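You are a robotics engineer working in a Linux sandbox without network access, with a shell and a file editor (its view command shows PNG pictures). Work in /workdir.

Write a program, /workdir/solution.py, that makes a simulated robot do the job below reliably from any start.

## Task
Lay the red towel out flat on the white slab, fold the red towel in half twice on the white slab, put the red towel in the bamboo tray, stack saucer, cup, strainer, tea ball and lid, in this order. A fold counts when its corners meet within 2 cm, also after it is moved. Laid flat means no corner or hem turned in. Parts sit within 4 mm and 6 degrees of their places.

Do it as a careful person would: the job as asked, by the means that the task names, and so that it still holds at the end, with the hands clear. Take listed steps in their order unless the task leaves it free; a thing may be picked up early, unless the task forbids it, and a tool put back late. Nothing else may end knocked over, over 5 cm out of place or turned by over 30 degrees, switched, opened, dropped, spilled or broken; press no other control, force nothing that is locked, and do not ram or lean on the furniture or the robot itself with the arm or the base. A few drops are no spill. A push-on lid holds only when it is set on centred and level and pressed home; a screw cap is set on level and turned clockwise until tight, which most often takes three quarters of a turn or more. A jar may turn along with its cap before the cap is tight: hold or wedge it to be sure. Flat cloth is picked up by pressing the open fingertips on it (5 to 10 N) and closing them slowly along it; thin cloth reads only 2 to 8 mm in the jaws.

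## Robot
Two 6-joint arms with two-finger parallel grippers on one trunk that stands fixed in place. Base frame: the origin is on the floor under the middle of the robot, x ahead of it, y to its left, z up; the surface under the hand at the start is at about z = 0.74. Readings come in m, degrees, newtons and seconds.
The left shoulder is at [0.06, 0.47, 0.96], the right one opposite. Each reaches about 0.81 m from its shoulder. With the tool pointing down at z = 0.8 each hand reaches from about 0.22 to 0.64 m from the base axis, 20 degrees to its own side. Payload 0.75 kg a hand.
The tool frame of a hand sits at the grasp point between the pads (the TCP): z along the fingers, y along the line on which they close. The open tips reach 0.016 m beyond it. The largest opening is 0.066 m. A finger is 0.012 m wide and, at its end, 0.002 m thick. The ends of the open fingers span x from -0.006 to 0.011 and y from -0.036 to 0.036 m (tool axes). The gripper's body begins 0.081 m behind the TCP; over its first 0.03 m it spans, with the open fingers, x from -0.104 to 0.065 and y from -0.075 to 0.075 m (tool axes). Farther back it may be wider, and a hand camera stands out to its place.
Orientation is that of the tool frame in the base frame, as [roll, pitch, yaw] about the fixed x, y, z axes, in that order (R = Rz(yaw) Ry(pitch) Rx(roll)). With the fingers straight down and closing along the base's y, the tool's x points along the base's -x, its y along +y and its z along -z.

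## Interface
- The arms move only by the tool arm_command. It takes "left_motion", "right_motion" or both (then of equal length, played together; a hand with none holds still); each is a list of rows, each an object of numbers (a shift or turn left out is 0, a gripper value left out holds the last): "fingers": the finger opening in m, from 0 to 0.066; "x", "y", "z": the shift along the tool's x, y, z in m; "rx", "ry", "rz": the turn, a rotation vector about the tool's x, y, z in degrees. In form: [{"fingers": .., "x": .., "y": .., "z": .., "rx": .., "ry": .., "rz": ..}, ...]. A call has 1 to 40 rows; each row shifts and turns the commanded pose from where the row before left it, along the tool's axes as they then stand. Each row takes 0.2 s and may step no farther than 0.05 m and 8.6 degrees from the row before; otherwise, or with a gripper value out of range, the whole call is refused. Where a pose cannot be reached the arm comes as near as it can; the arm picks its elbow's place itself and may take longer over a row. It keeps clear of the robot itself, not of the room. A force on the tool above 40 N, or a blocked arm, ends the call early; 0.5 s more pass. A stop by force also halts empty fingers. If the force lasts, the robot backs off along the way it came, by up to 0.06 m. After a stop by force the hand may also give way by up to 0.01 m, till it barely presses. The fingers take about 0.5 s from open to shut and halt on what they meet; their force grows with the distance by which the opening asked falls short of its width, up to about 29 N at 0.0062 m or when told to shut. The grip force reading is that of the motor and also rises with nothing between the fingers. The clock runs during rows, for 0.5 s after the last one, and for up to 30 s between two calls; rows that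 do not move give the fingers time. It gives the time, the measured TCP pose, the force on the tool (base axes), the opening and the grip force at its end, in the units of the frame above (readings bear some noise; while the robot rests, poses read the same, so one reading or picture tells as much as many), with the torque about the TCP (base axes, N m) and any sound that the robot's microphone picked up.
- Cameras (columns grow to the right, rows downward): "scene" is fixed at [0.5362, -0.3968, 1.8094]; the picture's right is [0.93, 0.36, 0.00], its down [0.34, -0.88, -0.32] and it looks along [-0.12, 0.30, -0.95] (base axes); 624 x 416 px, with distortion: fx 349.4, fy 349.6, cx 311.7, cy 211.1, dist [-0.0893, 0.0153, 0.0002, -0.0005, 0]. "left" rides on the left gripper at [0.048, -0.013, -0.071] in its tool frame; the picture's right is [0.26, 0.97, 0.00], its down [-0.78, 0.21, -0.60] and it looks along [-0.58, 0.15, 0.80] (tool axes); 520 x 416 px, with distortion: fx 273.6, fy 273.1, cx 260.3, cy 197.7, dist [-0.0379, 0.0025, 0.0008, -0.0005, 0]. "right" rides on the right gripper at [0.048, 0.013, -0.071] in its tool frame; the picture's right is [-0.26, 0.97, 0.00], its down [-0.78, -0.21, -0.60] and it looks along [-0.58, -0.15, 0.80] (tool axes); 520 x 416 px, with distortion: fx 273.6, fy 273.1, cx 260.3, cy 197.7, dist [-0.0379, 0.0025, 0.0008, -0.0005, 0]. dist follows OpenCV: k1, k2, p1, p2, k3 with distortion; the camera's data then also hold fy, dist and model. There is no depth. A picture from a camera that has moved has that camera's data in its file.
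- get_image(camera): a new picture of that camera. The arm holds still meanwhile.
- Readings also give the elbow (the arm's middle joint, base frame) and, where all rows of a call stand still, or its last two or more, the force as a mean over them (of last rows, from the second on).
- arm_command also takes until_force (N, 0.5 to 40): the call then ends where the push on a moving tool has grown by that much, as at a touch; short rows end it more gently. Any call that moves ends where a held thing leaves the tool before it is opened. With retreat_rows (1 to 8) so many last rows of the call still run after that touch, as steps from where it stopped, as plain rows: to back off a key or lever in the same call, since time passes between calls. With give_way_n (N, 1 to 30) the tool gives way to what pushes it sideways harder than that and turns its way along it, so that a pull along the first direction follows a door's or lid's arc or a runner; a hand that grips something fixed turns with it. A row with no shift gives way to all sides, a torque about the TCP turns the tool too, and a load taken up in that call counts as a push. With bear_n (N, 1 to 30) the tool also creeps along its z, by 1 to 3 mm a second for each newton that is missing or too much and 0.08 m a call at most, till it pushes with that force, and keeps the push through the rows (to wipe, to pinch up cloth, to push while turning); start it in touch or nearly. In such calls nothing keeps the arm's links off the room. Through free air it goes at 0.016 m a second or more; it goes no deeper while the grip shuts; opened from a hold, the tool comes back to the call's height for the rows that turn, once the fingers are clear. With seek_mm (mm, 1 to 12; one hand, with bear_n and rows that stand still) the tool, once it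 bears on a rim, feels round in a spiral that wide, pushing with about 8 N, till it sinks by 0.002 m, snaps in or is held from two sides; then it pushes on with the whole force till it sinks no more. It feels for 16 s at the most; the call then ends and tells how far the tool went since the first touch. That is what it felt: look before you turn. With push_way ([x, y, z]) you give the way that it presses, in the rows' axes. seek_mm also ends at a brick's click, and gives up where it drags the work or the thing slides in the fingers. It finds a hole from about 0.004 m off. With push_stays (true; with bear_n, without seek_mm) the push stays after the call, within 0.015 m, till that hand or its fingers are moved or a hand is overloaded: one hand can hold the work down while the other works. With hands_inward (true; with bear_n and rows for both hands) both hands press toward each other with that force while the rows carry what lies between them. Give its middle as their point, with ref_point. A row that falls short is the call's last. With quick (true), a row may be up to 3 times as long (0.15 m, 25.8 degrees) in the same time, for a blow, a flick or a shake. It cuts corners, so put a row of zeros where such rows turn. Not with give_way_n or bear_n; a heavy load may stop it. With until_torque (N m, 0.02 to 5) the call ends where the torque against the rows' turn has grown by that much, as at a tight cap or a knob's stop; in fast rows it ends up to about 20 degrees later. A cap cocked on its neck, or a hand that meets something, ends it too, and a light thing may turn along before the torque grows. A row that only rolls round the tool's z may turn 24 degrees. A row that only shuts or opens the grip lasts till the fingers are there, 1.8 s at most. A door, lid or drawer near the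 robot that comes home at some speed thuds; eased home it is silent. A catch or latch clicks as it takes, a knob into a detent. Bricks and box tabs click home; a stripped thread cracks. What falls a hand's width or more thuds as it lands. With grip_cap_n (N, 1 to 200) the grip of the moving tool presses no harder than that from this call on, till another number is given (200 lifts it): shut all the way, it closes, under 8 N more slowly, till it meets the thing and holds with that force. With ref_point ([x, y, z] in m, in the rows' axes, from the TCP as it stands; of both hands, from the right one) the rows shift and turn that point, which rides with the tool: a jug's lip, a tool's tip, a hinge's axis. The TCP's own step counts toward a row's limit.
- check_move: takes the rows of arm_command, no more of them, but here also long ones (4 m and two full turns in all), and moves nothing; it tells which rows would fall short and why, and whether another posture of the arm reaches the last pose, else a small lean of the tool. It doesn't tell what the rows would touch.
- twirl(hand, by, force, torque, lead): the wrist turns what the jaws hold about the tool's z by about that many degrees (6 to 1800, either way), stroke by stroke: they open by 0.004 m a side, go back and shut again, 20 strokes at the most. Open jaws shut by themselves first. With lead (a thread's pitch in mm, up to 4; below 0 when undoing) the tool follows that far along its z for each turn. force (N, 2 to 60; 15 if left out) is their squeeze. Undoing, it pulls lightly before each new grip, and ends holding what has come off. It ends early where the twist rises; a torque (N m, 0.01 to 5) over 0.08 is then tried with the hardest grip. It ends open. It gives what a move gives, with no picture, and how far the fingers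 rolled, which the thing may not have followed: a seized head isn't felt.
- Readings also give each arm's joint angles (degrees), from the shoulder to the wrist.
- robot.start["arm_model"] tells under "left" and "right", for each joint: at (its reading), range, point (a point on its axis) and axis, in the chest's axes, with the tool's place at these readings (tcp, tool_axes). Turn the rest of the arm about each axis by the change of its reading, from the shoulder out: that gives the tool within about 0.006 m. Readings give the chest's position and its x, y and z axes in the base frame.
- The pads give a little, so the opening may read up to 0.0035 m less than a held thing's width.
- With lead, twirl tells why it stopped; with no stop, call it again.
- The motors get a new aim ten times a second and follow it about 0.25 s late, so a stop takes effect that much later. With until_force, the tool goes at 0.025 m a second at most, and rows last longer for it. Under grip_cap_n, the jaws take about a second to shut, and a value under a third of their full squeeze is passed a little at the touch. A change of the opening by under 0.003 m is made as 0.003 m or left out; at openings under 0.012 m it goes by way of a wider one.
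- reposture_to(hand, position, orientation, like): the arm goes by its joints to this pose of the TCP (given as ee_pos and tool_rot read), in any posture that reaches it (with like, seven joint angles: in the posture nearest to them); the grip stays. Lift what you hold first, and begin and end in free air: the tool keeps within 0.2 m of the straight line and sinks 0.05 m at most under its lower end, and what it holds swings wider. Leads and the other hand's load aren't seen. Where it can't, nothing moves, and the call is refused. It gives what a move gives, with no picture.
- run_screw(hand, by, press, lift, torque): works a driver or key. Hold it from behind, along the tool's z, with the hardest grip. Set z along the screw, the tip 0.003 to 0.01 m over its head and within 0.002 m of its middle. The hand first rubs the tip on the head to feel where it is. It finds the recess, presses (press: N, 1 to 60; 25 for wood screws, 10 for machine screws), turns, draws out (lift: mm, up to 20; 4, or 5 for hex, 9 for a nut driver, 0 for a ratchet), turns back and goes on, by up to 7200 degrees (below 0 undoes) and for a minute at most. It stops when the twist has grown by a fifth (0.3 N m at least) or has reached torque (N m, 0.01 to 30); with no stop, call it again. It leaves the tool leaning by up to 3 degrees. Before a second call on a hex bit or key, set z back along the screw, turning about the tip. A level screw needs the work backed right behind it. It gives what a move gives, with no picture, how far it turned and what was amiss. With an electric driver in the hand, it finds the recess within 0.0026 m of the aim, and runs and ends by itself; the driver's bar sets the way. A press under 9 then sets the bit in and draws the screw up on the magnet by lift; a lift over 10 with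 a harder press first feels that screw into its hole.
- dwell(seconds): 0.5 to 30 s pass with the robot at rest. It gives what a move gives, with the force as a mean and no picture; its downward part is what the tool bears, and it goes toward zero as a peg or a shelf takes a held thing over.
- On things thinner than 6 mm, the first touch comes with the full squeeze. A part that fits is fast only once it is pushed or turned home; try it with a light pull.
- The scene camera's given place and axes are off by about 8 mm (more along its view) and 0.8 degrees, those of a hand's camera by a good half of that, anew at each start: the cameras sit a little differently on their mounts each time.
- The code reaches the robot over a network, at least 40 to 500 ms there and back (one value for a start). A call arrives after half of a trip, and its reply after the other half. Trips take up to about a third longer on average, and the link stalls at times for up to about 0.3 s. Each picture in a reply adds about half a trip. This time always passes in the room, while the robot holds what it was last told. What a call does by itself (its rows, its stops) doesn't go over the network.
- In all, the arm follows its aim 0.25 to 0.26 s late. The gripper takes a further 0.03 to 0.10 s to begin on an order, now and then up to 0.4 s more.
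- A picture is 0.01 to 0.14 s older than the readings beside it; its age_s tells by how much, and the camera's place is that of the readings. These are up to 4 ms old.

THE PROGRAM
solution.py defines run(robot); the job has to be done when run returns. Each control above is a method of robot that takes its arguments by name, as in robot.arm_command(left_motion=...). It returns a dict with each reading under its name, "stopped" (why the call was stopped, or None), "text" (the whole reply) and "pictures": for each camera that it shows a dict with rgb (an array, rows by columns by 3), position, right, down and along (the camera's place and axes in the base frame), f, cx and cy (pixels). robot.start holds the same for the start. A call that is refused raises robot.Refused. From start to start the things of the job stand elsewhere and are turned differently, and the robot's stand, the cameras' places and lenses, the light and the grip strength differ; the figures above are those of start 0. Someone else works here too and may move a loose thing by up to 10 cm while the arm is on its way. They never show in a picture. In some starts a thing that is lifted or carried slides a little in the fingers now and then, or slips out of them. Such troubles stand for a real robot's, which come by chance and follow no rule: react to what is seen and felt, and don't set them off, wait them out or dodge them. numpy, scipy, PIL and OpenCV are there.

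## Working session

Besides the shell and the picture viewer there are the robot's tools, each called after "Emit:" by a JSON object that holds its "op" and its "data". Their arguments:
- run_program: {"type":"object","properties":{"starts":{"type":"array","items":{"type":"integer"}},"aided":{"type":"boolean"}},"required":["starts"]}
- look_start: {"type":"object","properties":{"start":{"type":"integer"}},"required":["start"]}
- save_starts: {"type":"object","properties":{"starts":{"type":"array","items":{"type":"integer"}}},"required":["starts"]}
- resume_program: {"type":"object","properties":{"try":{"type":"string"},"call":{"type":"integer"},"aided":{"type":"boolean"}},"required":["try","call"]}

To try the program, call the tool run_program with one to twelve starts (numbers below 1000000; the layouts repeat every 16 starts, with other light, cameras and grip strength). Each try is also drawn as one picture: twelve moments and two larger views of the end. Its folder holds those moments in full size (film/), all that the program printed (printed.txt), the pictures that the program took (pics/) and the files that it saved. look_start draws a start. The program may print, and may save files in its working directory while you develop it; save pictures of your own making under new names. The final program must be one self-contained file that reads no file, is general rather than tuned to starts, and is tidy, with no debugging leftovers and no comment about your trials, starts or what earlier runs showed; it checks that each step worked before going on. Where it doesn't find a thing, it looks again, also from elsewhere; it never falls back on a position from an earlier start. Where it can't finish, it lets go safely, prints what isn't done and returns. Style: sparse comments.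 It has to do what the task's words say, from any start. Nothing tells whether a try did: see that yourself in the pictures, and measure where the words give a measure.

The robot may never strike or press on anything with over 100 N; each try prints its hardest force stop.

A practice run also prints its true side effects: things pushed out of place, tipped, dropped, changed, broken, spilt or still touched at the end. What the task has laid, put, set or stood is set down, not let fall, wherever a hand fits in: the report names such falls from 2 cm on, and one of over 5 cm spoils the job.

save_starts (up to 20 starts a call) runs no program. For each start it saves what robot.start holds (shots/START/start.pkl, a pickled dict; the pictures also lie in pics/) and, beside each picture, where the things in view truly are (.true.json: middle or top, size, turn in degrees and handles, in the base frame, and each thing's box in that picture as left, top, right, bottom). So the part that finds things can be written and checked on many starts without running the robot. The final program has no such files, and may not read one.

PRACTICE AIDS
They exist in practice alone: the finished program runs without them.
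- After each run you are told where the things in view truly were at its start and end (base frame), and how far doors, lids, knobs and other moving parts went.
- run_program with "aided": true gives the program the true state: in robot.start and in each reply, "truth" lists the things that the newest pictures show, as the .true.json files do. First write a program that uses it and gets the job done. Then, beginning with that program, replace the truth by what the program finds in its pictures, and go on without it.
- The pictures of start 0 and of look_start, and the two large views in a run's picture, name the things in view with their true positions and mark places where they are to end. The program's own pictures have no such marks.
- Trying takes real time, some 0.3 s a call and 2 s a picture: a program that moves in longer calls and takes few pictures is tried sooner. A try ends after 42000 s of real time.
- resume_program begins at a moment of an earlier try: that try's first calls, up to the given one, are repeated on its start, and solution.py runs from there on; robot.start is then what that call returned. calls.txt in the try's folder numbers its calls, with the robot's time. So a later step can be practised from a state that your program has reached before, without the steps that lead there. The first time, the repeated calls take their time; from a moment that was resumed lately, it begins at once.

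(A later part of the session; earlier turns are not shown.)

```bash
cd /workdir && cat src/cam.py src/calib.py src/cloth.py
```

```text
# ---------------------------------------------------------------- cameras

class View:
    """A picture with the place and axes that its camera really had."""

    def __init__(self, picture, hand=None):
        self.rgb, self.hand = picture['rgb'], hand
        self.K = np.array([[picture['f'], 0, picture['cx']], [0, picture.get('fy', picture['f']), picture['cy']], [0, 0, 1.0]])
        self.lens = np.array(picture.get('dist', np.zeros(5)), float)
        u, _, v = np.linalg.svd(np.array([picture['right'], picture['down'], picture['along']], float).T)
        self.p, self.R = np.array(picture['position'], float), u @ v
        self.f = self.K[0, 0]

    def pixels(self, points):
        c = (np.asarray(points, float) - self.p) @ self.R
        depth = np.where(c[..., 2] > 1e-3, c[..., 2], np.nan)
        x, y = c[..., 0] / depth, c[..., 1] / depth
        k1, k2, p1, p2, k3 = self.lens
        r = x * x + y * y
        r = np.where(r < 2.5, r, np.nan)
        s = 1 + r * (k1 + r * (k2 + r * k3))
        u, v = x * s + 2 * p1 * x * y + p2 * (r + 2 * x * x), y * s + p1 * (r + 2 * y * y) + 2 * p2 * x * y
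        return np.nan_to_num(np.stack([u * self.K[0, 0] + self.K[0, 2], v * self.K[1, 1] + self.K[1, 2]], -1), nan=-1e4)

    def sights(self, pixels):
        """Lines of sight in the camera's own axes."""
        pixels = np.asarray(pixels, float).reshape(-1, 1, 2)
        if not len(pixels):
            return np.zeros((0, 3))
        stop = (cv2.TERM_CRITERIA_COUNT, 20, 0)
        flat = cv2.undistortPointsIter(pixels, self.K, self.lens, None, None, stop).reshape(-1, 2)
        return np.c_[flat, np.ones(len(flat))]

    def on_plane(self, pixels, z):
        rays = self.sights(pixels) @ self.R.T
        return self.p + rays * ((z - self.p[2]) / np.minimum(rays[:, 2], -1e-3))[:, None]

    def within(self, pixels, margin=2):
        h, w = self.rgb.shape[:2]
        return np.all((pixels >= margin) & (pixels <= np.array([w, h]) - 1 - margin), -1)


def sample(image, pixels):
    pixels = np.asarray(pixels, float)
    if image.ndim == 3:
        return np.stack([sample(image[..., k], pixels) for k in range(image.shape[2])], -1)
    return ndimage.map_coordinates(image, [pixels[..., 1], pixels[..., 0]], order=1, mode='nearest')


def edge_points(image, least):
    """Sub-pixel edge points of a smooth one-channel image, with normals toward the brighter side."""
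    gx, gy = cv2.Sobel(image, cv2.CV_32F, 1, 0) / 8, cv2.Sobel(image, cv2.CV_32F, 0, 1) / 8
    size = np.hypot(gx, gy)
    ys, xs = np.nonzero(size[4:-4, 4:-4] > least)
    ys, xs = ys + 4, xs + 4
    points, mid = np.c_[xs, ys].astype(float), size[ys, xs]
    normals = np.c_[gx[ys, xs], gy[ys, xs]] / mid[:, None]
    back, front = sample(size, points - normals), sample(size, points + normals)
    crest = (mid >= back) & (mid > front)
    shift = 0.5 * (back - front) / np.minimum(back - 2 * mid + front, -1e-6)
    return (points + shift[:, None] * normals)[crest], normals[crest]


def bamboo(rgb):
    r, g, b = np.moveaxis(rgb, -1, 0)
    return (g - b > 1.02 * (r - g)) & (g - b > 0.15 * g) & (r > 0.98 * g) & (r > 0.3)


def slab_edges(view):
    """Points where white borders on wood, and the normals toward the white."""
    rgb = cv2.GaussianBlur(view.rgb.astype(np.float32), (0, 0), 1.0) + 1
    points, normals = edge_points(np.ascontiguousarray(rgb[..., 2]), 7)
    white, wood = sample(rgb, points + 3.5 * normals), sample(rgb, points - 3.5 * normals)
    r, g, b = (wood / white).T
    keep = (white[:, 2] > 100) & (white[:, 0] < 1.3 * white[:, 2]) & (wood[:, 0] > 55)
    keep &= (r > 1.3 * b) & (r < 2.6 * b) & (r > 1.15 * g) & (r < 1.7 * g) & (g > 1.1 * b)
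    for way in (3.5, 6, 9, 13, 18):
        keep &= ~bamboo(sample(rgb, points - way * normals) / white)
    return points[keep], normals[keep]


def rectangle(centre, yaw, size, z):
    """Corners, counter-clockwise from the near right one."""
    signs = np.array([[-1, -1], [1, -1], [1, 1], [-1, 1]]) * np.asarray(size) / 2
    return at(centre, z) + np.c_[signs, np.zeros(4)] @ about_z(yaw).T


def find_slab(view, z):
    """Rough centre and yaw of the slab: its edge points vote for them."""
    points, normals = slab_edges(view)
    spots = view.on_plane(points, z)[:, :2]
    along = view.on_plane(points + normals[:, ::-1] * [1, -1], z)[:, :2] - spots
    inward = view.on_plane(points + normals, z)[:, :2] - spots
    across = along[:, ::-1] * [1, -1] / np.linalg.norm(along, axis=1)[:, None]
    across *= np.sign(np.sum(across * inward, 1))[:, None]
    grid = np.stack(np.meshgrid(np.arange(0.2, 0.8, 0.008), np.arange(-0.4, 0.4, 0.008)), -1).reshape(-1, 2)
    best = (0, None, 0)
    for yaw in np.radians(np.arange(-20, 21, 2)):
        axes, votes = about_z(yaw)[:2, :2], np.zeros(len(grid))
        local, facing, centres = spots @ axes, across @ axes, grid @ axes
        for k in (0, 1):
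            for sign in (-1, 1):
                own = local[facing[:, k] * -sign > 0.95][::2]
                near = np.abs(own[:, k] - centres[:, k, None] - sign * SLAB[k] / 2) < 0.008
                near &= np.abs(own[:, 1 - k] - centres[:, 1 - k, None]) < SLAB[1 - k] / 2
                votes += np.sqrt(near.sum(1))
        if votes.max() > best[0]:
            best = (votes.max(), grid[votes.argmax()], yaw)
    return best[1:] if best[0] > 10 else None


def off_line(p, R, sights, a, b):
    """Angle by which each sight misses the line from a to b, and the line's normal in the picture."""
    normal = R.T @ np.cross(b - p, a - p)
    normal /= np.hypot(normal[0], normal[1])
    return sights @ normal, normal[:2]


def robust_fit(misses, z, scale, rounds=2):
    """Gauss-Newton on misses(z) with outliers played down; z is in units of its prior spread."""
    for _ in range(rounds):
        r = misses(z)
        J = np.array([(misses(z + 1e-3 * e) - r) / 1e-3 for e in np.eye(len(z))]).T
        w = 1 / (scale ** 2 + r ** 2)
        z = z - np.linalg.solve(J.T @ (J * w[:, None]) + np.eye(len(z)), J.T @ (w * r) + z)
    return z


def some(indices, most):
    return indices[np.linspace(0, len(indices) - 1, min(len(indices), most)).astype(int)]


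def finger_lines():
    """Outline of the open fingers' ends in tool axes, as the hand camera sees it."""
    lines = [((14.0, 14.7, -14.0), (7.9, 1.9, 16.0)), ((8.35, 0, 15.8), (-2.2, 0, 15.9)), ((-2.2, 0, 15.9), (-11.9, 2.7, -14.0))]
    return [[(np.array(p) / 1000 + [0, OPEN / 2, 0]) * [1, side, 1] for p in line[::side]] for side in (-1, 1) for line in lines]


def calibrate(rig, scene, shots):
    """Fits joint offsets, camera mounts and the slab's place to the slab's edges and the fingers' outline."""
    found = find_slab(scene, rig.table)
    if found is None:
        raise Trouble('the white slab was not found')
    arm = np.r_[0.015, 0.008, 0.008, 0.035, 0.02, 0.05, [0.007] * 3, [0.006] * 3, 0.3, [0.003] * 3]
    prior = np.r_[0.03, 0.03, 0.03, 0.01, 0.0005, 0.0005, [0.01] * 3, [0.015] * 3, 0.3, arm, arm]
    own = {rig.left: slice(13, 29), rig.right: slice(29, 45)}
    mounts, outlines = {}, {}
    for h in rig.hands:
        view, q = next((v, q) for v, q in shots if v.hand is h)
        _, _, tcp, R = h.links(q)
        mounts[h] = (R.T @ (view.p - tcp), R.T @ view.R)
        backdrop = np.max([v.rgb.max(2) for v, _ in shots if v.hand is h], 0).astype(np.float32)
        points, normals = edge_points(cv2.GaussianBlur(backdrop, (0, 0), 1.0), 15)
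        outlines[h] = (view, view.sights(points), -normals)
    sources = [(v, q, (v, v.sights(e[0]), e[1])) for v, q in [(scene, None)] + shots for e in [slab_edges(v)]]

    def mount(x, h):
        return mounts[h][0] + x[own[h]][6:9], turned(x[own[h]][9:12]) @ mounts[h][1]

    def corners(x):
        return rectangle(found[0] + x[:2], found[1] + x[2], SLAB + x[4:6], rig.table + x[3])

    def cases(x):
        """Camera place and axes, the edge shift of its optics, the lines it sees and its edge points."""
        c = corners(x)
        sides = list(zip(c, np.roll(c, -1, 0)))
        for view, q, edges in sources:
            if q is None:
                yield view.p + x[6:9], turned(x[9:12]) @ view.R, x[12], sides, edges
            else:
                y, (p, R) = x[own[view.hand]], mount(x, view.hand)
                _, _, tcp, Rt = view.hand.links(q + y[:6])
                yield tcp + y[13:] + Rt @ p, Rt @ R, y[12], sides, edges
        for h in rig.hands:
            yield *mount(x, h), 0.0, FINGER, outlines[h]

    z = np.zeros(len(prior))
    for gate, scale in ((45, 10), (25, 5), (12, 2), (5, 1), (2.5, 0.6), (1.5, 0.5)):
        picks = []
        for k, (p, R, _, lines, (view, sights, normals)) in enumerate(cases(z * prior)):
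            picks.append([])
            for j, (a, b) in enumerate(lines):
                miss, normal = off_line(p, R, sights, a, b)
                rays = sights @ R.T
                across = np.cross(rays, np.cross(b - a, a - p))
                along = (across @ (p - a)) / (across @ (b - a) + 1e-12)
                fits = np.nonzero((np.abs(miss) * view.f < gate) & (normals @ normal > 0.95) & (along > 0.04) & (along < 0.96))[0]
                if len(fits) >= 8 and (k < len(sources) or gate < 20):
                    picks[-1].append((j, sights[some(fits, 20 if k < len(sources) else 8)]))

        def misses(z):
            return np.concatenate([off_line(p, R, sights, *lines[j])[0] * edges[0].f - shift
                                   for (p, R, shift, lines, edges), pick in zip(cases(z * prior), picks) for j, sights in pick])

        z = robust_fit(misses, z, scale)
    x, left = z * prior, misses(z)
    for h in rig.hands:
        seen = sum(len(pick) for (v, _, _), pick in zip(sources, picks) if v.hand is h)
        if seen < 10 or np.median(np.abs(left)) > 0.5:
            raise Trouble('the cameras could not be matched to the slab')
    for h in rig.hands:
        h.offset, h.shift, h.mount = x[own[h]][:6], x[own[h]][13:], mount(x, h)
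    for h in (None, *rig.hands):
        views = [v for v, _, _ in sources if v.hand is h]
        whites = [sample(v.rgb.astype(np.float32), points + 5 * normals) for v in views for points, normals in [slab_edges(v)]]
        rig.white[h] = np.median(np.concatenate(whites), 0)
    for h in rig.hands:
        dark = np.max([v.rgb.max(2) for v, _ in shots if v.hand is h], 0) < 0.5 * rig.white[h].max()
        parts = ndimage.label(dark)[0]
        h.fingers = ndimage.binary_dilation(ndimage.binary_fill_holes(np.isin(parts, parts[-1]) & dark), iterations=4)
    rig.scene = (scene.p + x[6:9], turned(x[9:12]) @ scene.R)
    scene.p, scene.R = rig.scene
    rig.slab, rig.slab_yaw = corners(x).mean(0), found[1] + x[2]
    rig.table = rig.slab[2]
    rig.report = (x, left, [len(p) for p in picks]) #D


FINGER = finger_lines()
SURVEY = [(0.26, 0.22, 1.08, -20, 0), (0.52, 0.24, 1.02, -125, 0), (0.33, 0.17, 0.93, -45, 0),
          (0.36, 0.30, 1.03, -50, -18), (0.42, 0.15, 1.0, -80, 25), (0.27, 0.20, 1.0, 15, 0)]


def park(rig, hands=None):
    goals = {h: ([0.27, 0.5 * h.side, 1.03], tool(0), OPEN) for h in hands or rig.hands}
    if any(np.linalg.norm(h.tip - goal[0]) > 0.03 for h, goal in goals.items()):
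        rig.go(goals)


def survey(rig):
    park(rig)
    scene, shots = rig.look(), []
    for x, y, z, yaw, tilt in SURVEY:
        rig.go({h: ([x, y * h.side, z], tool(yaw * h.side, tilt)) for h in rig.hands}, rest=1)
        shots += [(rig.look(h), h.q) for h in rig.hands]
    calibrate(rig, scene, shots)
    return scene, shots


# ---------------------------------------------------------------- seeing the towel

LONG, SHORT = 0.39, 0.27


def redness(rgb):
    r, g, b = np.moveaxis(rgb, -1, 0)
    return (r - g - 1.35 * np.maximum(g - b, 0)) / (r + 0.08)


class Top:
    """What a view shows of a level square, as seen from above: rows run along x, columns along y."""

    def __init__(self, view, centre, half, step):
        self.view, self.step, self.origin = view, step, np.asarray(centre, float) - [half, half, 0]
        n = int(2 * half / step)
        pixels = view.pixels(self.places(np.stack(np.meshgrid(np.arange(n), np.arange(n)), -1))).astype(np.float32)
        self.rgb = cv2.remap(view.rgb, pixels, None, cv2.INTER_LINEAR).astype(np.float32) / view.white
        self.seen = cv2.remap(view.clear, pixels, None, cv2.INTER_NEAREST) > 0

    @cached_property
    def open(self):
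        return self.shaped(self.seen, cv2.MORPH_ERODE, 0.008)

    @cached_property
    def red(self):
        return redness(self.rgb)

    @cached_property
    def cloth(self):
        pink = self.shaped((self.red > 0.075) & (self.rgb[..., 0] - self.rgb[..., 1] > 0.03) & self.seen, cv2.MORPH_OPEN, 0.002)
        red = self.shaped(pink & (self.red > 0.3), cv2.MORPH_OPEN, 0.004)
        return ndimage.binary_fill_holes(ndimage.binary_propagation(red, mask=self.shaped(pink, cv2.MORPH_CLOSE, 0.012)))

    @cached_property
    def points(self):
        return self.places(np.argwhere(self.cloth)[:, ::-1])

    @cached_property
    def rim(self):
        """Points of the cloth's outline where it is in plain view, and the ways into the cloth from them."""
        pieces = [np.zeros((2, 0, 3))]
        for line in self.outlines():
            inward = np.cross(UP, np.roll(line, -5, 0) - np.roll(line, 5, 0)) / 0.01
            pieces.append(np.array([line, inward])[:, self.value(self.open, line) > 0.99])
        return np.concatenate(pieces, 1)

    def shaped(self, mask, how, width):
        n = int(width / self.step) | 1
        disc = cv2.getStructuringElement(cv2.MORPH_ELLIPSE, (n, n))
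        return cv2.morphologyEx(mask.astype(np.uint8), how, disc, borderType=cv2.BORDER_CONSTANT, borderValue=0) > 0

    def places(self, pixels):
        pixels = np.asarray(pixels, float)
        return self.origin + self.step * np.stack([pixels[..., 1], pixels[..., 0], 0 * pixels[..., 0]], -1)

    def pixels(self, places):
        return (np.asarray(places, float) - self.origin)[..., 1::-1] / self.step

    def value(self, image, places):
        return sample(image.astype(np.float32), self.pixels(places))

    def outlines(self):
        """Of each piece of cloth, counter-clockwise, a point a millimetre."""
        for line in cv2.findContours(self.cloth.astype(np.uint8), cv2.RETR_EXTERNAL, cv2.CHAIN_APPROX_NONE)[0]:
            if cv2.contourArea(line) * self.step ** 2 > 5e-4:
                line = self.places(ndimage.gaussian_filter1d(line[:, 0].astype(float), 0.8, axis=0, mode='wrap'))
                line = np.r_[line, line[:1]]
                way = np.r_[0, np.cumsum(np.linalg.norm(np.diff(line, axis=0), axis=1))]
                yield np.array([np.interp(np.arange(0, way[-1], 0.001), way, k) for k in line.T]).T

    def grain(self, places):
        """Heading of the stripes there, up to a quarter turn, and how clear it is."""
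        smooth = cv2.GaussianBlur(self.red, (0, 0), 0.0008 / self.step)
        slope = self.value(cv2.Sobel(smooth, -1, 0, 1), places) + 1j * self.value(cv2.Sobel(smooth, -1, 1, 0), places)
        total = np.sum(slope ** 4 / (np.abs(slope) ** 2 + 1e-9))
        return np.degrees(np.angle(total)) / 4, abs(total) / (np.sum(np.abs(slope) ** 2) + 1e-9)


def angles_of(line, span):
    """The inner angle at each point of an outline, between the points that many before and after it."""
    ahead, behind = np.roll(line, -span, 0) - line, np.roll(line, span, 0) - line
    return np.degrees(np.arctan2(np.cross(ahead, behind)[:, 2], np.sum(ahead * behind, 1))) % 360


def straight(points):
    """Middle and direction of the line through the points, and how far they stray from it."""
    middle = points.mean(0)
    way = np.linalg.svd(points - middle)[2][0]
    way *= np.sign(way @ (points[-1] - points[0]))
    return middle, way, float(np.sqrt(np.mean(np.cross(points - middle, way)[:, 2] ** 2)))


class Corner:
    """Where two straight edges of the outline meet. flaw is under 1 for a corner of the towel; ear is how much of its tip is missing."""

    def __init__(self, top, line, k):
        legs = [line[(k + s * np.arange(16, 46)) % len(line)] for s in (1, -1)]
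        legs = [leg[top.value(top.open, leg) > 0.99] for leg in legs]
        self.flaw, self.point = np.inf, line[k]
        if min(map(len, legs)) < 12:
            return
        (p, a, bent_a), (q, b, bent_b) = map(straight, legs)
        self.point = p + a * np.cross(q - p, b)[2] / (np.cross(a, b)[2] + 1e-9)
        self.edges, self.inward = (a, b), unit(a + b)
        self.ear = float(np.linalg.norm(line - self.point, axis=1).min())
        steps = np.arange(0.008, 0.05, 0.001)
        inside = self.point + steps[:, None, None] * a + steps[:, None] * b
        grain, clear = top.grain(inside[top.value(top.cloth & top.open, inside) > 0.99])
        self.flaws = np.array([abs(np.degrees(np.arccos(np.clip(a @ b, -1, 1))) - 90) / 20, max(bent_a, bent_b) / 0.002, self.ear / 0.022,
                               abs(wrap(grain - heading(self.inward) - 45, 90)) / 14, (1 - clear) / 0.7])
        self.flaw = float(self.flaws.max() + 0.1 * self.flaws.sum()) / 1.3


def find_corners(top):
    found = []
    for line in top.outlines():
        angle = angles_of(line, 28)
        peaks = (angle < 135) & (angle == ndimage.minimum_filter1d(angle, 35, mode='wrap')) & (top.value(top.open, line) > 0.99)
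        found += [Corner(top, line, k) for k in np.nonzero(peaks)[0]]
    return sorted((c for c in found if c.flaw < 3), key=lambda c: c.flaw)


def box_of(top):
    """Corners of the least rectangle round the cloth, counter-clockwise."""
    box = np.array([at(p, top.origin[2]) for p in cv2.boxPoints(cv2.minAreaRect(top.points[:, :2].astype(np.float32)))])
    return box if np.cross(box[1] - box[0], box[2] - box[1])[2] > 0 else box[::-1]


class Sheet:
    """The cloth as a four-cornered shape of this size (across, along the heading about yaw).

    Corners run counter-clockwise from the far left one, and each side follows its corner.
    lack is what each side falls short of its length, waist the same through the middle (along, across)."""

    def __init__(self, top, size=(LONG, SHORT), yaw=0.0):
        line, box = max(top.outlines(), key=len), box_of(top)
        self.share = len(top.points) * top.step ** 2 / np.prod(size)
        self.yaw = yaw + wrap(heading(box[1] - box[0]) - yaw, 90)
        ends = [int(np.argmax(line @ direction(self.yaw + turn))) for turn in (45, 135, 225, 315)]
        sides = [np.roll(line, -a, 0)[:(b - a) % len(line) + 1] - line[a] for a, b in zip(ends, np.roll(ends, -1))]
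        self.corners, self.angles = line[ends], ndimage.minimum_filter1d(angles_of(line, 20), 9, mode='wrap')[ends]
        self.lack = np.tile(size[::-1], 2) - [np.linalg.norm(side[-1]) for side in sides]
        self.dents = np.array([np.abs(np.cross(side, unit(side[-1]))[:, 2]).max() for side in sides])
        self.lines = [straight(start + side[len(side) // 6:len(side) - len(side) // 6])[:2] for start, side in zip(self.corners, sides)]
        self.waist = [size[1 - k] - abs((self.lines[1 - k][0] - self.lines[3 - k][0]) @ direction(self.yaw + 90 * k)) for k in (0, 1)]
        print('   sheet %.3f yaw %.0f' % (self.share, self.yaw), self.angles.round(), (self.lack * 1000).round(), (self.dents * 1000).round(), (np.array(self.waist) * 1000).round()) #D


def fit_corner(top, guess, yaw, side, reach=0.1):
    """The right angle near guess at the left (side 1) or right end of an edge from which the cloth lies toward about yaw.

    Gives its point, that heading, and how much of its legs is seen."""
    spots = top.rim[0] - guess
    steps = np.arange(-0.06, 0.06, 0.001)
    best = (0.0, guess, yaw)
    for a in yaw + np.arange(-26, 27, 2):
        axes = np.array([direction(a), direction(a - 90 * side)])
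        s, t = (spots @ axes.T).T
        ds, dt = s - steps[:, None], t - steps[:, None]
        near = [np.clip(1 - np.abs(d) / 0.003, 0, 1) for d in (ds, dt)]
        rear, flank = near[0] @ between(dt, 0, reach).T, between(ds, 0, 0.045) @ near[1].T
        beyond = between(ds, -0.03, -0.004) @ between(dt, -0.02, 0.04).T + between(ds, -0.004, 0.03) @ between(dt, -0.02, -0.004).T
        score = np.sqrt(rear * flank) - 0.5 * beyond
        i, j = np.unravel_index(score.argmax(), score.shape)
        if score[i, j] > best[0]:
            best = (score[i, j], at(guess + np.array([steps[i], steps[j]]) @ axes, guess[2]), a)
    return best[1], best[2], best[0]


def between(values, low, high):
    return ((values > low) & (values < high)).astype(float)


def edge_between(left, right):
    """Middle, heading into the cloth and width."""
    return (left + right) / 2, heading(left - right) - 90, dist(left, right)


def crowd(values, reach):
    """How many of the values gather at most about one place within reach of zero, and that place."""
    steps = np.arange(-reach, reach, 0.0005)
    score = np.clip(1 - np.abs(values - steps[:, None]) / 0.004, 0, 1).sum(1)
    return score.max(), steps[score.argmax()]


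def fit_end(tops, ends, reach):
    """The left and right corner of an edge within reach of these ends, from the pieces that the views show, or None."""
    middle, yaw, width = edge_between(*ends)
    rim, inward = np.concatenate([top.rim for top in tops], 1)
    rim = rim - middle
    rear = rim[(inward @ direction(yaw) > 0.85) & (np.abs(rim @ direction(yaw + 90)) < width / 2 + reach)]
    yaw += max(np.linspace(-300, 300, 61) * reach, key=lambda a: crowd(rear @ direction(yaw + a), reach)[0] - 0.02 * abs(a) / reach)
    ahead, left = direction(yaw), direction(yaw + 90)
    seen, way = crowd(rear @ ahead, reach)
    if seen < 30:
        return None
    flanks = [rim[(side * inward @ left < -0.85) & (np.abs(rim @ ahead - way) < reach + 0.005)] @ left - side * width / 2 for side in (1, -1)]
    counts, offsets = np.transpose([crowd(flank, reach) for flank in flanks])
    weights = np.clip(counts - 5, 0, 20)
    aside, found = weights @ offsets / max(weights.sum(), 4), []
    for side in (1, -1):
        seen, more = crowd(rear[side * (rear @ left - aside) > width / 2 - 0.06] @ ahead - way, 0.008)
        found.append(middle + (way + more * (seen > 15)) * ahead + (aside + side * width / 2) * left)
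    return found
```

```bash
cd /workdir && cat src/towel.py src/flat.py
```

```text
# ---------------------------------------------------------------- handling the towel

BITE = 0.022        # how far inside a corner the fingers close


def holds(h):
    return 0.0007 < h.gap < 0.016


def other(rig, h):
    return rig.right if h is rig.left else rig.left


def nearer_hand(rig, p):
    return min(rig.hands, key=lambda h: dist(h.shoulder, p))


def nearest_x(rig):
    return max(rig.slab[0] - 0.2, 0.245)


def has_room(rig, points):
    """Whether a hand there keeps clear of the robot's stand and the tea things."""
    return (points[..., 0] > nearest_x(rig) - 0.015) & (points[..., 1] < rig.border - 0.03)


def carry(h, p, tilt=0.0, yaw=None):
    p = np.array(p, float)
    return p, h.lean(p, yaw, tilt)


def draw(rig, path, **options):
    """Moves hands that hold the towel through these poses. Raises Slip if one loses it."""
    for _ in range(3):
        played = rig.go({h: [poses[h] for poses in path] for h in path[0]}, **options)
        if not all(holds(h) for h in path[0]):
            print('   SLIP', [(h.gap, h.tip) for h in path[0]]) #D
            raise Slip
        if played:
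            break
        path = path[int(np.argmin([sum(np.linalg.norm(h.tip - poses[h][0]) for h in poses) for poses in path])):]


def overview(rig):
    top = Top(rig.look(), rig.slab + [0, -0.1, 0.001], 0.56, 0.002)
    if not top.cloth.any():
        raise Trouble('the towel was not found')
    return top


def stand_back(rig):
    """An overview with the hands out of the way. Notes how far the tea things reach onto the slab."""
    park(rig)
    top = overview(rig)
    dark = (top.rgb[..., 0] < 0.6) & top.seen & ~top.shaped(top.cloth, cv2.MORPH_DILATE, 0.012)
    slab = cv2.fillConvexPoly(np.zeros(dark.shape, np.uint8), top.pixels(rectangle(rig.slab, rig.slab_yaw, SLAB, 0)).astype(np.int32), 1)
    patches, count = ndimage.label(top.shaped(dark & (slab > 0), cv2.MORPH_OPEN, 0.014))
    spans = [top.places(np.argwhere(patches == k + 1)[:, ::-1])[:, 1] - rig.slab[1] for k in range(count)]
    rig.border = rig.slab[1] + max(min([0.24] + [y.min() for y in spans if y.max() > 0.235]), 0.12)
    return top


def facing(h, p, distance=0.12):
    """A pose from which the open fingers point at p."""
    tools = [tool(h.bearing(p), tilt) for tilt in sorted(range(-40, 60, 2), key=abs)]
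    R = next((R for R in tools if h.reaches(p - distance * R[:, 2], R, 4)), None)
    if R is None:
        raise Slip
    return p - distance * R[:, 2], R, OPEN


def hover(rig, spots):
    """A close view of each hand's spot."""
    rig.go({h: facing(h, at(p, rig.table)) for h, p in spots.items()})
    return {h: Top(rig.look(h, 'hover'), at(p, rig.table + 0.001), 0.15, 0.001) for h, p in spots.items()}


def pinch(rig, poses, force=1.0):
    """Gathers the cloth with the fingertips on the table, and eases off to shut them."""
    rig.go({h: [(p + 0.05 * UP, R, OPEN), (p + 0.012 * UP, R)] for h, (p, R) in poses.items()})
    rig.settle(poses, 0.002)
    rig.go({h: (p - 0.002 * UP, R) for h, (p, R) in poses.items()}, step=0.005, free=False)
    down = {h: h.aim for h in poses}
    e1 = {h: h.tip - poses[h][0] for h in poses} #D
    for _ in range(3):
        rows = int(max(h.gap for h in poses) / 0.009) + 1
        if rig.send({h: [(h.pushing(-force * UP), w) for w in [None, *np.linspace(h.gap, 0.014, rows + 1)[1:]]] for h in poses}, free=False):
            break
    for _ in range(3):
        if rig.send({h: [(down[h], 0)] * 2 for h in poses}, free=False):
            break
    for h in poses: print('  pinch', h.name, poses[h][0][:2], 'tilt %.0f' % np.degrees(np.arccos(-poses[h][1][2, 2])), 'down', (e1[h] * 1000).round(1), 'shut', ((h.tip - poses[h][0]) * 1000).round(1), 'gap', h.gap, 't', rig.last['clock']) #D
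    return all(holds(h) for h in poses)


def let_go(rig, hands):
    rig.go({h: [(None, None, max(h.gap, 0.012)), (None, None, max(h.gap, 0.024)), (h.tip + 0.05 * UP,),
                (*carry(h, at(h.tip, max(h.tip[2] + 0.05, rig.table + 0.12))), OPEN)] for h in hands}, step=0.02)


def put_down(rig):
    """Draws what the hands hold down onto the table and lets go."""
    holding = [h for h in rig.hands if holds(h)]
    for hands in [h for h in rig.hands if h not in holding], holding:
        if hands and hands is holding and hands[0].tip[2] > rig.table + 0.04:
            middle = np.mean([h.tip for h in hands], 0)
            end = at([0.3 if middle[0] > 0.42 else 0.5, 0.06 * sum(h.side for h in hands) - 0.02], rig.table + 0.03)
            rig.go({h: (h.tip + end - middle,) for h in hands}, step=0.02, free=False)
        if hands:
            rig.fingers(hands, 0.03)
            rig.go({h: (at(h.tip, max(h.tip[2], rig.table + 0.14)),) for h in hands})
            park(rig, hands)


def see_corner(rig, h, guess, yaw, side):
    point, inward, legs = fit_corner(Top(rig.look(h), at(guess, rig.table + 0.002), 0.13, 0.0008), guess, yaw, side)
    print('    corner', h.name, (point * 1000).round()[:2], 'yaw %.0f legs %.0f' % (inward, legs), from_corner(rig, point)) #D
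    return point


def see_edge(rig, h, guess, yaw, height=0.002):
    """How far from guess the cloth's outline lies toward the heading yaw."""
    rim = Top(rig.look(h), at(guess, rig.table + height), 0.13, 0.0008).rim[0] - guess
    out, aside = rim @ direction(yaw), rim @ direction(yaw + 90)
    out = out[(np.abs(out) < 0.028) & (np.abs(aside) < 0.025)]
    if len(out) < 12:
        raise Slip
    return float(np.median(out))


def slide(rig, start, goal, spots):
    """Moves the towel from start to goal (centre, heading) under fingertips pressed on each hand's spot (ahead, left)."""
    def poses(share, height):
        centre, yaw = (a + share * (b - a) for a, b in zip(start, goal))
        places = {h: at(centre + ahead * direction(yaw) + left * direction(yaw + 90), rig.table + height) for h, (ahead, left) in spots.items()}
        return {h: (*carry(h, p, 0, yaw - (start[1] + goal[1]) / 2 - 45 * h.side), 0.03) for h, p in places.items()}

    for height in (0.08, 0.015):
        rig.go(poses(0, height))
    rig.go(poses(0, -0.004), step=0.006, free=False)
    rig.go({h: [poses(share, -0.004)[h] for share in (0.33, 0.67, 1)] for h in spots}, step=0.01, free=False)
    rig.go(poses(1, 0.06), step=0.015)


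def pull(rig, sheet, shift):
    """Draws the spread towel along the table by its leading side. Gives it as it lies then."""
    centre, spot = sheet.corners.mean(0), unit(at(shift, 0)) * [0.09, 0.15, 0]
    slide(rig, (centre, 0.0), (centre + shift + 0.008 * unit(shift), 0.0), {nearer_hand(rig, centre + spot + shift): spot[:2]})
    return Sheet(stand_back(rig))


# ---------------------------------------------------------------- laying the towel flat

DIAGONAL = float(np.hypot(LONG, SHORT))


def lane(rig):
    """Where the middle between the hands keeps clear of the tea things."""
    return min(rig.slab[1] - 0.02, rig.border - 0.25, 0.02)


def near_hem(rig):
    return max(rig.slab[0] - 0.195, 0.275)


def end_of(rig, top, way):
    """The cloth's farthest point that way with room for a hand, and the way into the cloth from there."""
    cloth = top.points
    free = cloth[has_room(rig, cloth)]
    if not len(free):
        raise Slip
    point = free[np.argmax(free @ way)]
    return point, unit(cloth[np.linalg.norm(cloth - point, axis=1) < 0.045].mean(0) - point)


def straddling(rig, h, p, inward):
    """A pose with the fingertips level, on both sides of the line from p inward as nearly as the arm can."""
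    p = at(p, rig.table)
    off = wrap(heading(inward) - h.bearing(p), 180)
    for share in np.linspace(1, 0, 10):
        yaw = h.bearing(p) + share * off
        tilt = h.tilt_for(p, yaw)
        if tilt is not None and abs(tilt) <= (20 if share else 46):
            return p, tool(yaw, tilt)
    raise Slip


def take_open_corner(rig, top):
    """Grips a corner that lies open to view. Gives the hand, or None."""
    def handy(c, h):
        return has_room(rig, c.point) and dist(c.point + BITE * c.inward, h.shoulder) < 0.69

    for guess in [c for c in find_corners(top) if handy(c, nearer_hand(rig, c.point))][:3]:
        h = nearer_hand(rig, guess.point)
        park(rig, [other(rig, h)])
        for c in find_corners(hover(rig, {h: guess.point + BITE * guess.inward})[h]):
            if c.flaw < 1.2 and handy(c, h):
                if pinch(rig, {h: straddling(rig, h, c.point + (BITE + c.ear / 2) * c.inward, c.inward)}):
                    return h
                let_go(rig, [h])
                break


def take_end(rig, h, guess, way):
    """Grips the cloth at its farthest point that way."""
    for bite in (BITE, BITE + 0.01, BITE + 0.02):
        for _ in range(4):
            point, inward = end_of(rig, hover(rig, {h: guess})[h], way)
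            guess, moved = point, dist(point, guess)
            if moved < 0.03:
                break
        print('   end', point[:2], from_corner(rig, point)) #D
        if pinch(rig, {h: straddling(rig, h, point + bite * inward, inward)}):
            return
        let_go(rig, [h])
    raise Slip


def take_near_end(rig, top):
    way = unit([-1.0, -0.2, 0])
    point = end_of(rig, top, way)[0]
    h = nearer_hand(rig, point)
    park(rig, [other(rig, h)])
    take_end(rig, h, point, way)
    return h


def take_top_layer(rig, top):
    """A pinch in the middle of folded cloth takes its top layer alone."""
    middle = top.points[ndimage.distance_transform_edt(top.cloth)[top.cloth].argmax()]
    h, floor = nearer_hand(rig, middle), 0.006 * (rig.slab[1] - middle[1] > 0.33)
    for force in (2.0, 4.0, 6.0):
        if pinch(rig, {h: carry(h, at(middle, rig.table + floor + 0.003))}, force):
            return h
        let_go(rig, [h])
    raise Slip


def hang_length(rig, h):
    """How far the towel hangs down from this hand, as the other hand sees it."""
    watcher = other(rig, h)
    rig.go({watcher: carry(watcher, [0.36, 0.4 * watcher.side, rig.table + 0.24], 35, -100 * watcher.side)})
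    view, drops = rig.look(watcher), np.arange(0.1, 0.5, 0.003)
    pixels = view.pixels(h.tip - drops[:, None, None] * UP + np.arange(-0.12, 0.12, 0.003)[:, None] * direction(0))
    red = (redness(sample(view.rgb.astype(np.float32), pixels) / view.white) > 0.25) & view.within(pixels)
    patches, count = ndimage.label(ndimage.binary_dilation(ndimage.binary_opening(red), iterations=3))
    return drops[(patches == 1 + np.bincount(patches.ravel())[1:].argmax()).any(1)].max() if count else 0.3


def trail(rig, h):
    """Lets the towel hang out from the hand, and draws its tail out on the table. Gives its length, the tail's likely place and its way."""
    near = np.array([nearest_x(rig) + 0.02, min(-0.14 * h.side, rig.border - 0.06), rig.table])
    far = at([near[0] + 0.235, min(near[1] + 0.3 * h.side, rig.border - 0.08)], rig.table)
    draw(rig, [{h: carry(h, p, tilt)} for p, tilt in ((at(h.tip, max(h.tip[2], rig.table + 0.15)), 15),
                                                      (at((h.tip + near) / 2, rig.table + 0.47), 35), (near + 0.49 * UP, 45))])
    length = np.clip(hang_length(rig, h) + 0.02, 0.22, DIAGONAL - BITE)
    print('  hangs %.3f' % length, lowest(rig, h)) #D
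    draw(rig, [{h: carry(h, near + share * (far - near) + (length - sunk) * UP, tilt)} for share, sunk, tilt in
               ((0, -0.02, 45), (0.32, 0.025, 40), (0.74, 0.1, 35), (1, 0.18, 30))], step=0.02)
    return length, near + np.interp(length, (0.22, 0.35), (0.55, 0.37)) * (far - near), unit(near - far)


def abreast(rig, x, height, width, tilt):
    return {h: carry(h, [x, lane(rig) + h.side * width / 2, rig.table + height], tilt, -50 * h.side) for h in rig.hands}


def stretch(rig, height, least, most):
    """Draws the towel taut between the hands. Gives their distance."""
    x = nearest_x(rig) + 0.275
    draw(rig, [{h: carry(h, at(h.tip, max(h.tip[2], rig.table + 0.14)), 10) for h in rig.hands}, abreast(rig, x, height, least, 35)], step=0.025)
    for width in np.arange(least + 0.02, most + 0.001, 0.02):
        draw(rig, [abreast(rig, x, height, width, 35)], step=0.006, free=False)
        if width - dist(rig.left.tip, rig.right.tip) > 0.014:
            break
    print('  taut %.3f' % dist(rig.left.tip, rig.right.tip), held_corners(rig)) #D
    return dist(rig.left.tip, rig.right.tip)


def take_diagonal(rig, h):
    """Hung up by any point, the towel has a corner lowest. The hands take that in turn till they hold a diagonal, and lay it down."""
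    for turn in range(6):
        length, tail, way = trail(rig, h)
        if length < 0.32:
            put_down_at = carry(h, at(h.tip, rig.table + 0.03))
            draw(rig, [{h: put_down_at}])
            let_go(rig, [h])
            tail = end_of(rig, stand_back(rig), way)[0]
            h = nearer_hand(rig, tail - [0, 0.08 * h.side, 0])
            take_end(rig, h, tail, way)
            continue
        take_end(rig, other(rig, h), tail, way)
        width = stretch(rig, 0.27, 0.34 if length > 0.4 else 0.26, 0.44)
        draw(rig, [abreast(rig, nearest_x(rig) + ahead, height, width - 0.01, tilt) for ahead, height, tilt in
                   ((0.315, 0.23, 35), (0.235, 0.16, 30), (0.075, 0.05, 10), (0.015, 0.015, 0))], step=0.02)
        if width > DIAGONAL - 0.06 - 0.012 * turn:
            return
        let_go(rig, [h])
        park(rig, [h])
        h = other(rig, h)
    raise Slip


def peak_way(h):
    return unit([1.0, 0.6 * h.side, 0])


def take_long_edge(rig):
    """Laid down by its diagonal the towel has two peaks. The stripes tell the upper one, which the hand on its side takes."""
    top = overview(rig)
    middle = at((rig.left.tip + rig.right.tip) / 2, top.origin[2])
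    grain = top.grain(middle + np.mgrid[0.05:0.125:0.002, -0.045:0.045:0.002, 0:1].reshape(3, -1).T)[0]
    peaks = {h: end_of(rig, top, peak_way(h))[0] for h in rig.hands}
    h = min(peaks, key=lambda h: abs(wrap(grain - heading(peaks[h] - other(rig, h).tip), 90)))
    let_go(rig, [h])
    take_end(rig, h, peaks[h], peak_way(h))


def lay_out(rig):
    """Lays the towel down by the long edge that the hands hold, drawing it toward the robot."""
    width, end = stretch(rig, 0.33, 0.28, 0.38), near_hem(rig) + 0.025
    draw(rig, [abreast(rig, end + share * (0.68 - end), height, width - 0.006, tilt) for share, height, tilt in
               ((1, 0.275, 35), (0.76, 0.228, 35), (0.52, 0.17, 20), (0.23, 0.06, 10), (0.07, 0.025, 10), (0, 0.012, 10))], step=0.018)
    let_go(rig, rig.hands)


def turn_over(rig, sheet):
    """Brings what is tucked under to the top."""
    print('  TURN') #D
    edge = Edge(rig, sheet.corners[1:3], 1, (0.03, 0.03), (0, 0))
    edge.take(0.033, 0.001, (3, 3))
    edge.lead([(0.036, 0.025), (0.05, 0.09), (0.06, 0.2), (0.06, 0.28)], 0.02)
    edge.middle, edge.yaw = at([near_hem(rig), lane(rig)], rig.table), 0.0
    edge.lead([(-0.04, 0.28), (-0.04, 0.25), (0.01, 0.235), (0.08, 0.223), (0.125, 0.19), (0.185, 0.11), (0.24, 0.04), (0.262, 0.01)], 0.016)
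    let_go(rig, rig.hands)


def sweep(rig, h, origin, yaw, pin, path, gap):
    """One hand holds the towel down at pin while this one's fingertips graze it along the same threads.

    Places are (way from origin toward yaw, way to this hand's side, height)."""
    holder = other(rig, h)

    def pose(hand, place, lift=0.0):
        p = at(origin + place[0] * direction(yaw) + place[1] * direction(yaw + 90 * h.side), rig.table + place[2] + lift)
        p[:2] = max(p[0], 0.272), min(p[1], rig.border - 0.035)
        tilt = np.interp(place[1], (0.08, 0.19), (20, -10)) if hand is h else 30
        return p, hand.ease(p, hand.lean(p * [0.9, 1, 1], yaw - 90 * hand.side, tilt), 2), gap

    rig.go({holder: pose(holder, pin, 0.08), h: pose(h, path[0], 0.08)})
    rig.go({holder: pose(holder, pin), h: pose(h, path[0], 0.012)}, step=0.014, free=False)
    rig.send({holder: [(holder.pushing(-9 * UP), None)] * 2}, free=False)
    rig.go({h: [pose(h, place) for place in path]}, step=0.012, free=False)
    print('  swept', h.name, len(path), ((holder.tip - pose(holder, pin)[0]) * 1000).round(1), ((h.tip - h.goal[0]) * 1000).round(1)) #D
    rig.go({holder: pose(holder, pin, 0.08), h: pose(h, path[-1], 0.08)})


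def sweep_hem(rig, sheet, k, height):
    """Pushes the middle of the long hem at corner k open if it is turned in, and runs along it out over that corner."""
    side, lip = 3 if k in (0, 3) else 1, sheet.waist[0] > 0.01
    middle, way = sheet.lines[4 - side if lip else side]
    yaw, inward, end = wrap(heading(way) + 90, 180), 2 - side, LONG / 2 + max(sheet.lack[side], 0) / 2 + 0.01
    if lip:
        start = min(2 * sheet.waist[0] + 0.035, 0.155)
        pin, path = (SHORT - 0.03, 0, 0), [(start, 0.01, height), (0.02, 0.01, height), (0.026, 0.04, 0.0035), (0.026, end, 0.003)]
    else:
        pin, path = (0.026, -0.12, 0), [(0.026, 0.06, height), (0.026, end, height)]
    print('  HEM', k, lip) #D
    pin, *path = np.array([pin] + path) * [inward, 1, 1]
    sweep(rig, rig.hands[k // 2], middle - lip * inward * SHORT * direction(yaw), yaw, pin, path, 0.036)


def sweep_side(rig, sheet, h, height):
    print('  HEM', 4 + (h.side < 0), False) #D
    sweep(rig, h, sheet.corners.mean(0), sheet.yaw, (0, -0.12, 0), [(0, 0.06, height), (0, LONG / 2 + sheet.waist[1] / 2, height)], OPEN)


def close_corners(rig, sheet):
    """Where the corners lie as seen from close by, and which of them are turned in."""
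    points, turned_in = sheet.corners.copy(), np.ones(4, bool)
    for pair in ((0, 2), (1, 3)):
        tops = hover(rig, {h: points[k] + 0.015 * unit(points.mean(0) - points[k]) for h, k in zip(rig.hands, pair)})
        for h, k in zip(rig.hands, pair):
            c = next((c for c in find_corners(tops[h]) if dist(c.point, points[k]) < 0.035 and c.flaws[0] < 1.3), None)
            print('   corner', k, c and (round(c.ear * 1000, 1), c.flaws.round(1), from_corner(rig, c.point))) #D
            if c:
                points[k], turned_in[k] = c.point, c.ear > (0.0095 if k in (1, 2) else 0.007)
    return points, turned_in


def square_up(rig, sheet, y, within):
    """Slides the towel to its place on the slab if it lies farther off than that. Gives it as it lies then."""
    middle, yaw, _ = edge_between(*sheet.corners[[0, 3]])
    goal = at([near_hem(rig) + SHORT, y], middle[2])
    if abs(yaw) > 11:
        slide(rig, (middle, yaw), (goal, 0.0), {h: (-0.11, 0.13 * h.side) for h in rig.hands})
        return Sheet(stand_back(rig))
    return pull(rig, sheet, goal - middle) if dist(middle, goal) > within else sheet


def smooth(rig):
    """Sweeps out the worst corner or side, ever closer to the table, for as long as that helps. Gives the sheet and whether it lies flat."""
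    before, vain, last = np.full(6, np.inf), np.zeros(6, int), None
    for steps_left in range(11, -1, -1):
        sheet = Sheet(stand_back(rig))
        if sheet.share < 0.55 or abs(sheet.lack[3]) > 0.09:
            break
        sheet = square_up(rig, sheet, lane(rig), 0.035)
        flaws = np.maximum(sheet.lack, 0) + 0.5 * sheet.dents
        faults = np.r_[flaws + np.roll(flaws, 1) + 0.001 * np.maximum(sheet.angles - 105, 0), [2 * sheet.waist[1]] * 2]
        if sheet.share > 0.955 and sheet.lack.max() < 0.025 and sheet.dents.max() < 0.02:
            points, turned_in = close_corners(rig, sheet)
            short = np.tile([SHORT, LONG], 2) - np.linalg.norm(points - np.roll(points, -1, 0), axis=1)
            print('   short', (short * 1000).round()) #D
            if not turned_in.any() and max(*short, *sheet.waist) < 0.013 and sheet.dents.max() < 0.016:
                return sheet, True
            faults[:4] += 0.06 * turned_in
        if last is not None:
            vain[last] += faults[last] > 0.8 * before[last]
        worth = faults * [0.7, 1, 1, 0.7, 1, 1] * (vain < [2, 2, 2, 2, 1, 1]) * 0.7 ** vain
        last, before = int(worth.argmax()), faults
        if worth[last] < 0.45 * faults.max() or not steps_left:
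            break
        height = 0.0008 if vain[last] else 0.002
        if last < 4:
            sweep_hem(rig, sheet, last, height)
        else:
            sweep_side(rig, sheet, rig.hands[last - 4], height)
    return sheet, False


def flatten(rig, folded):
    top = stand_back(rig)
    if Sheet(top).share < 0.9 or not folded:
        take_diagonal(rig, take_open_corner(rig, top) or take_near_end(rig, top) if not folded else take_top_layer(rig, top))
        take_long_edge(rig)
        lay_out(rig)
    sheet, flat = smooth(rig)
    if not flat and sheet.share > 0.8 and abs(sheet.lack[1]) < 0.03:
        turn_over(rig, sheet)
        sheet, flat = smooth(rig)
    if not flat:
        raise Slip
    for _ in range(2):
        spots = (sheet.corners - rig.slab) @ about_z(rig.slab_yaw)
        room = at(np.array(SLAB) / 2 - 0.006, 1)
        shift = np.maximum(-room - spots.min(0), 0) + np.minimum(room - spots.max(0), 0)
        shift[1] = min(shift[1], rig.border - 0.015 - sheet.corners[:, 1].max())
        if np.linalg.norm(shift) > 0.005:
            sheet = pull(rig, sheet, shift)
    return sheet
```

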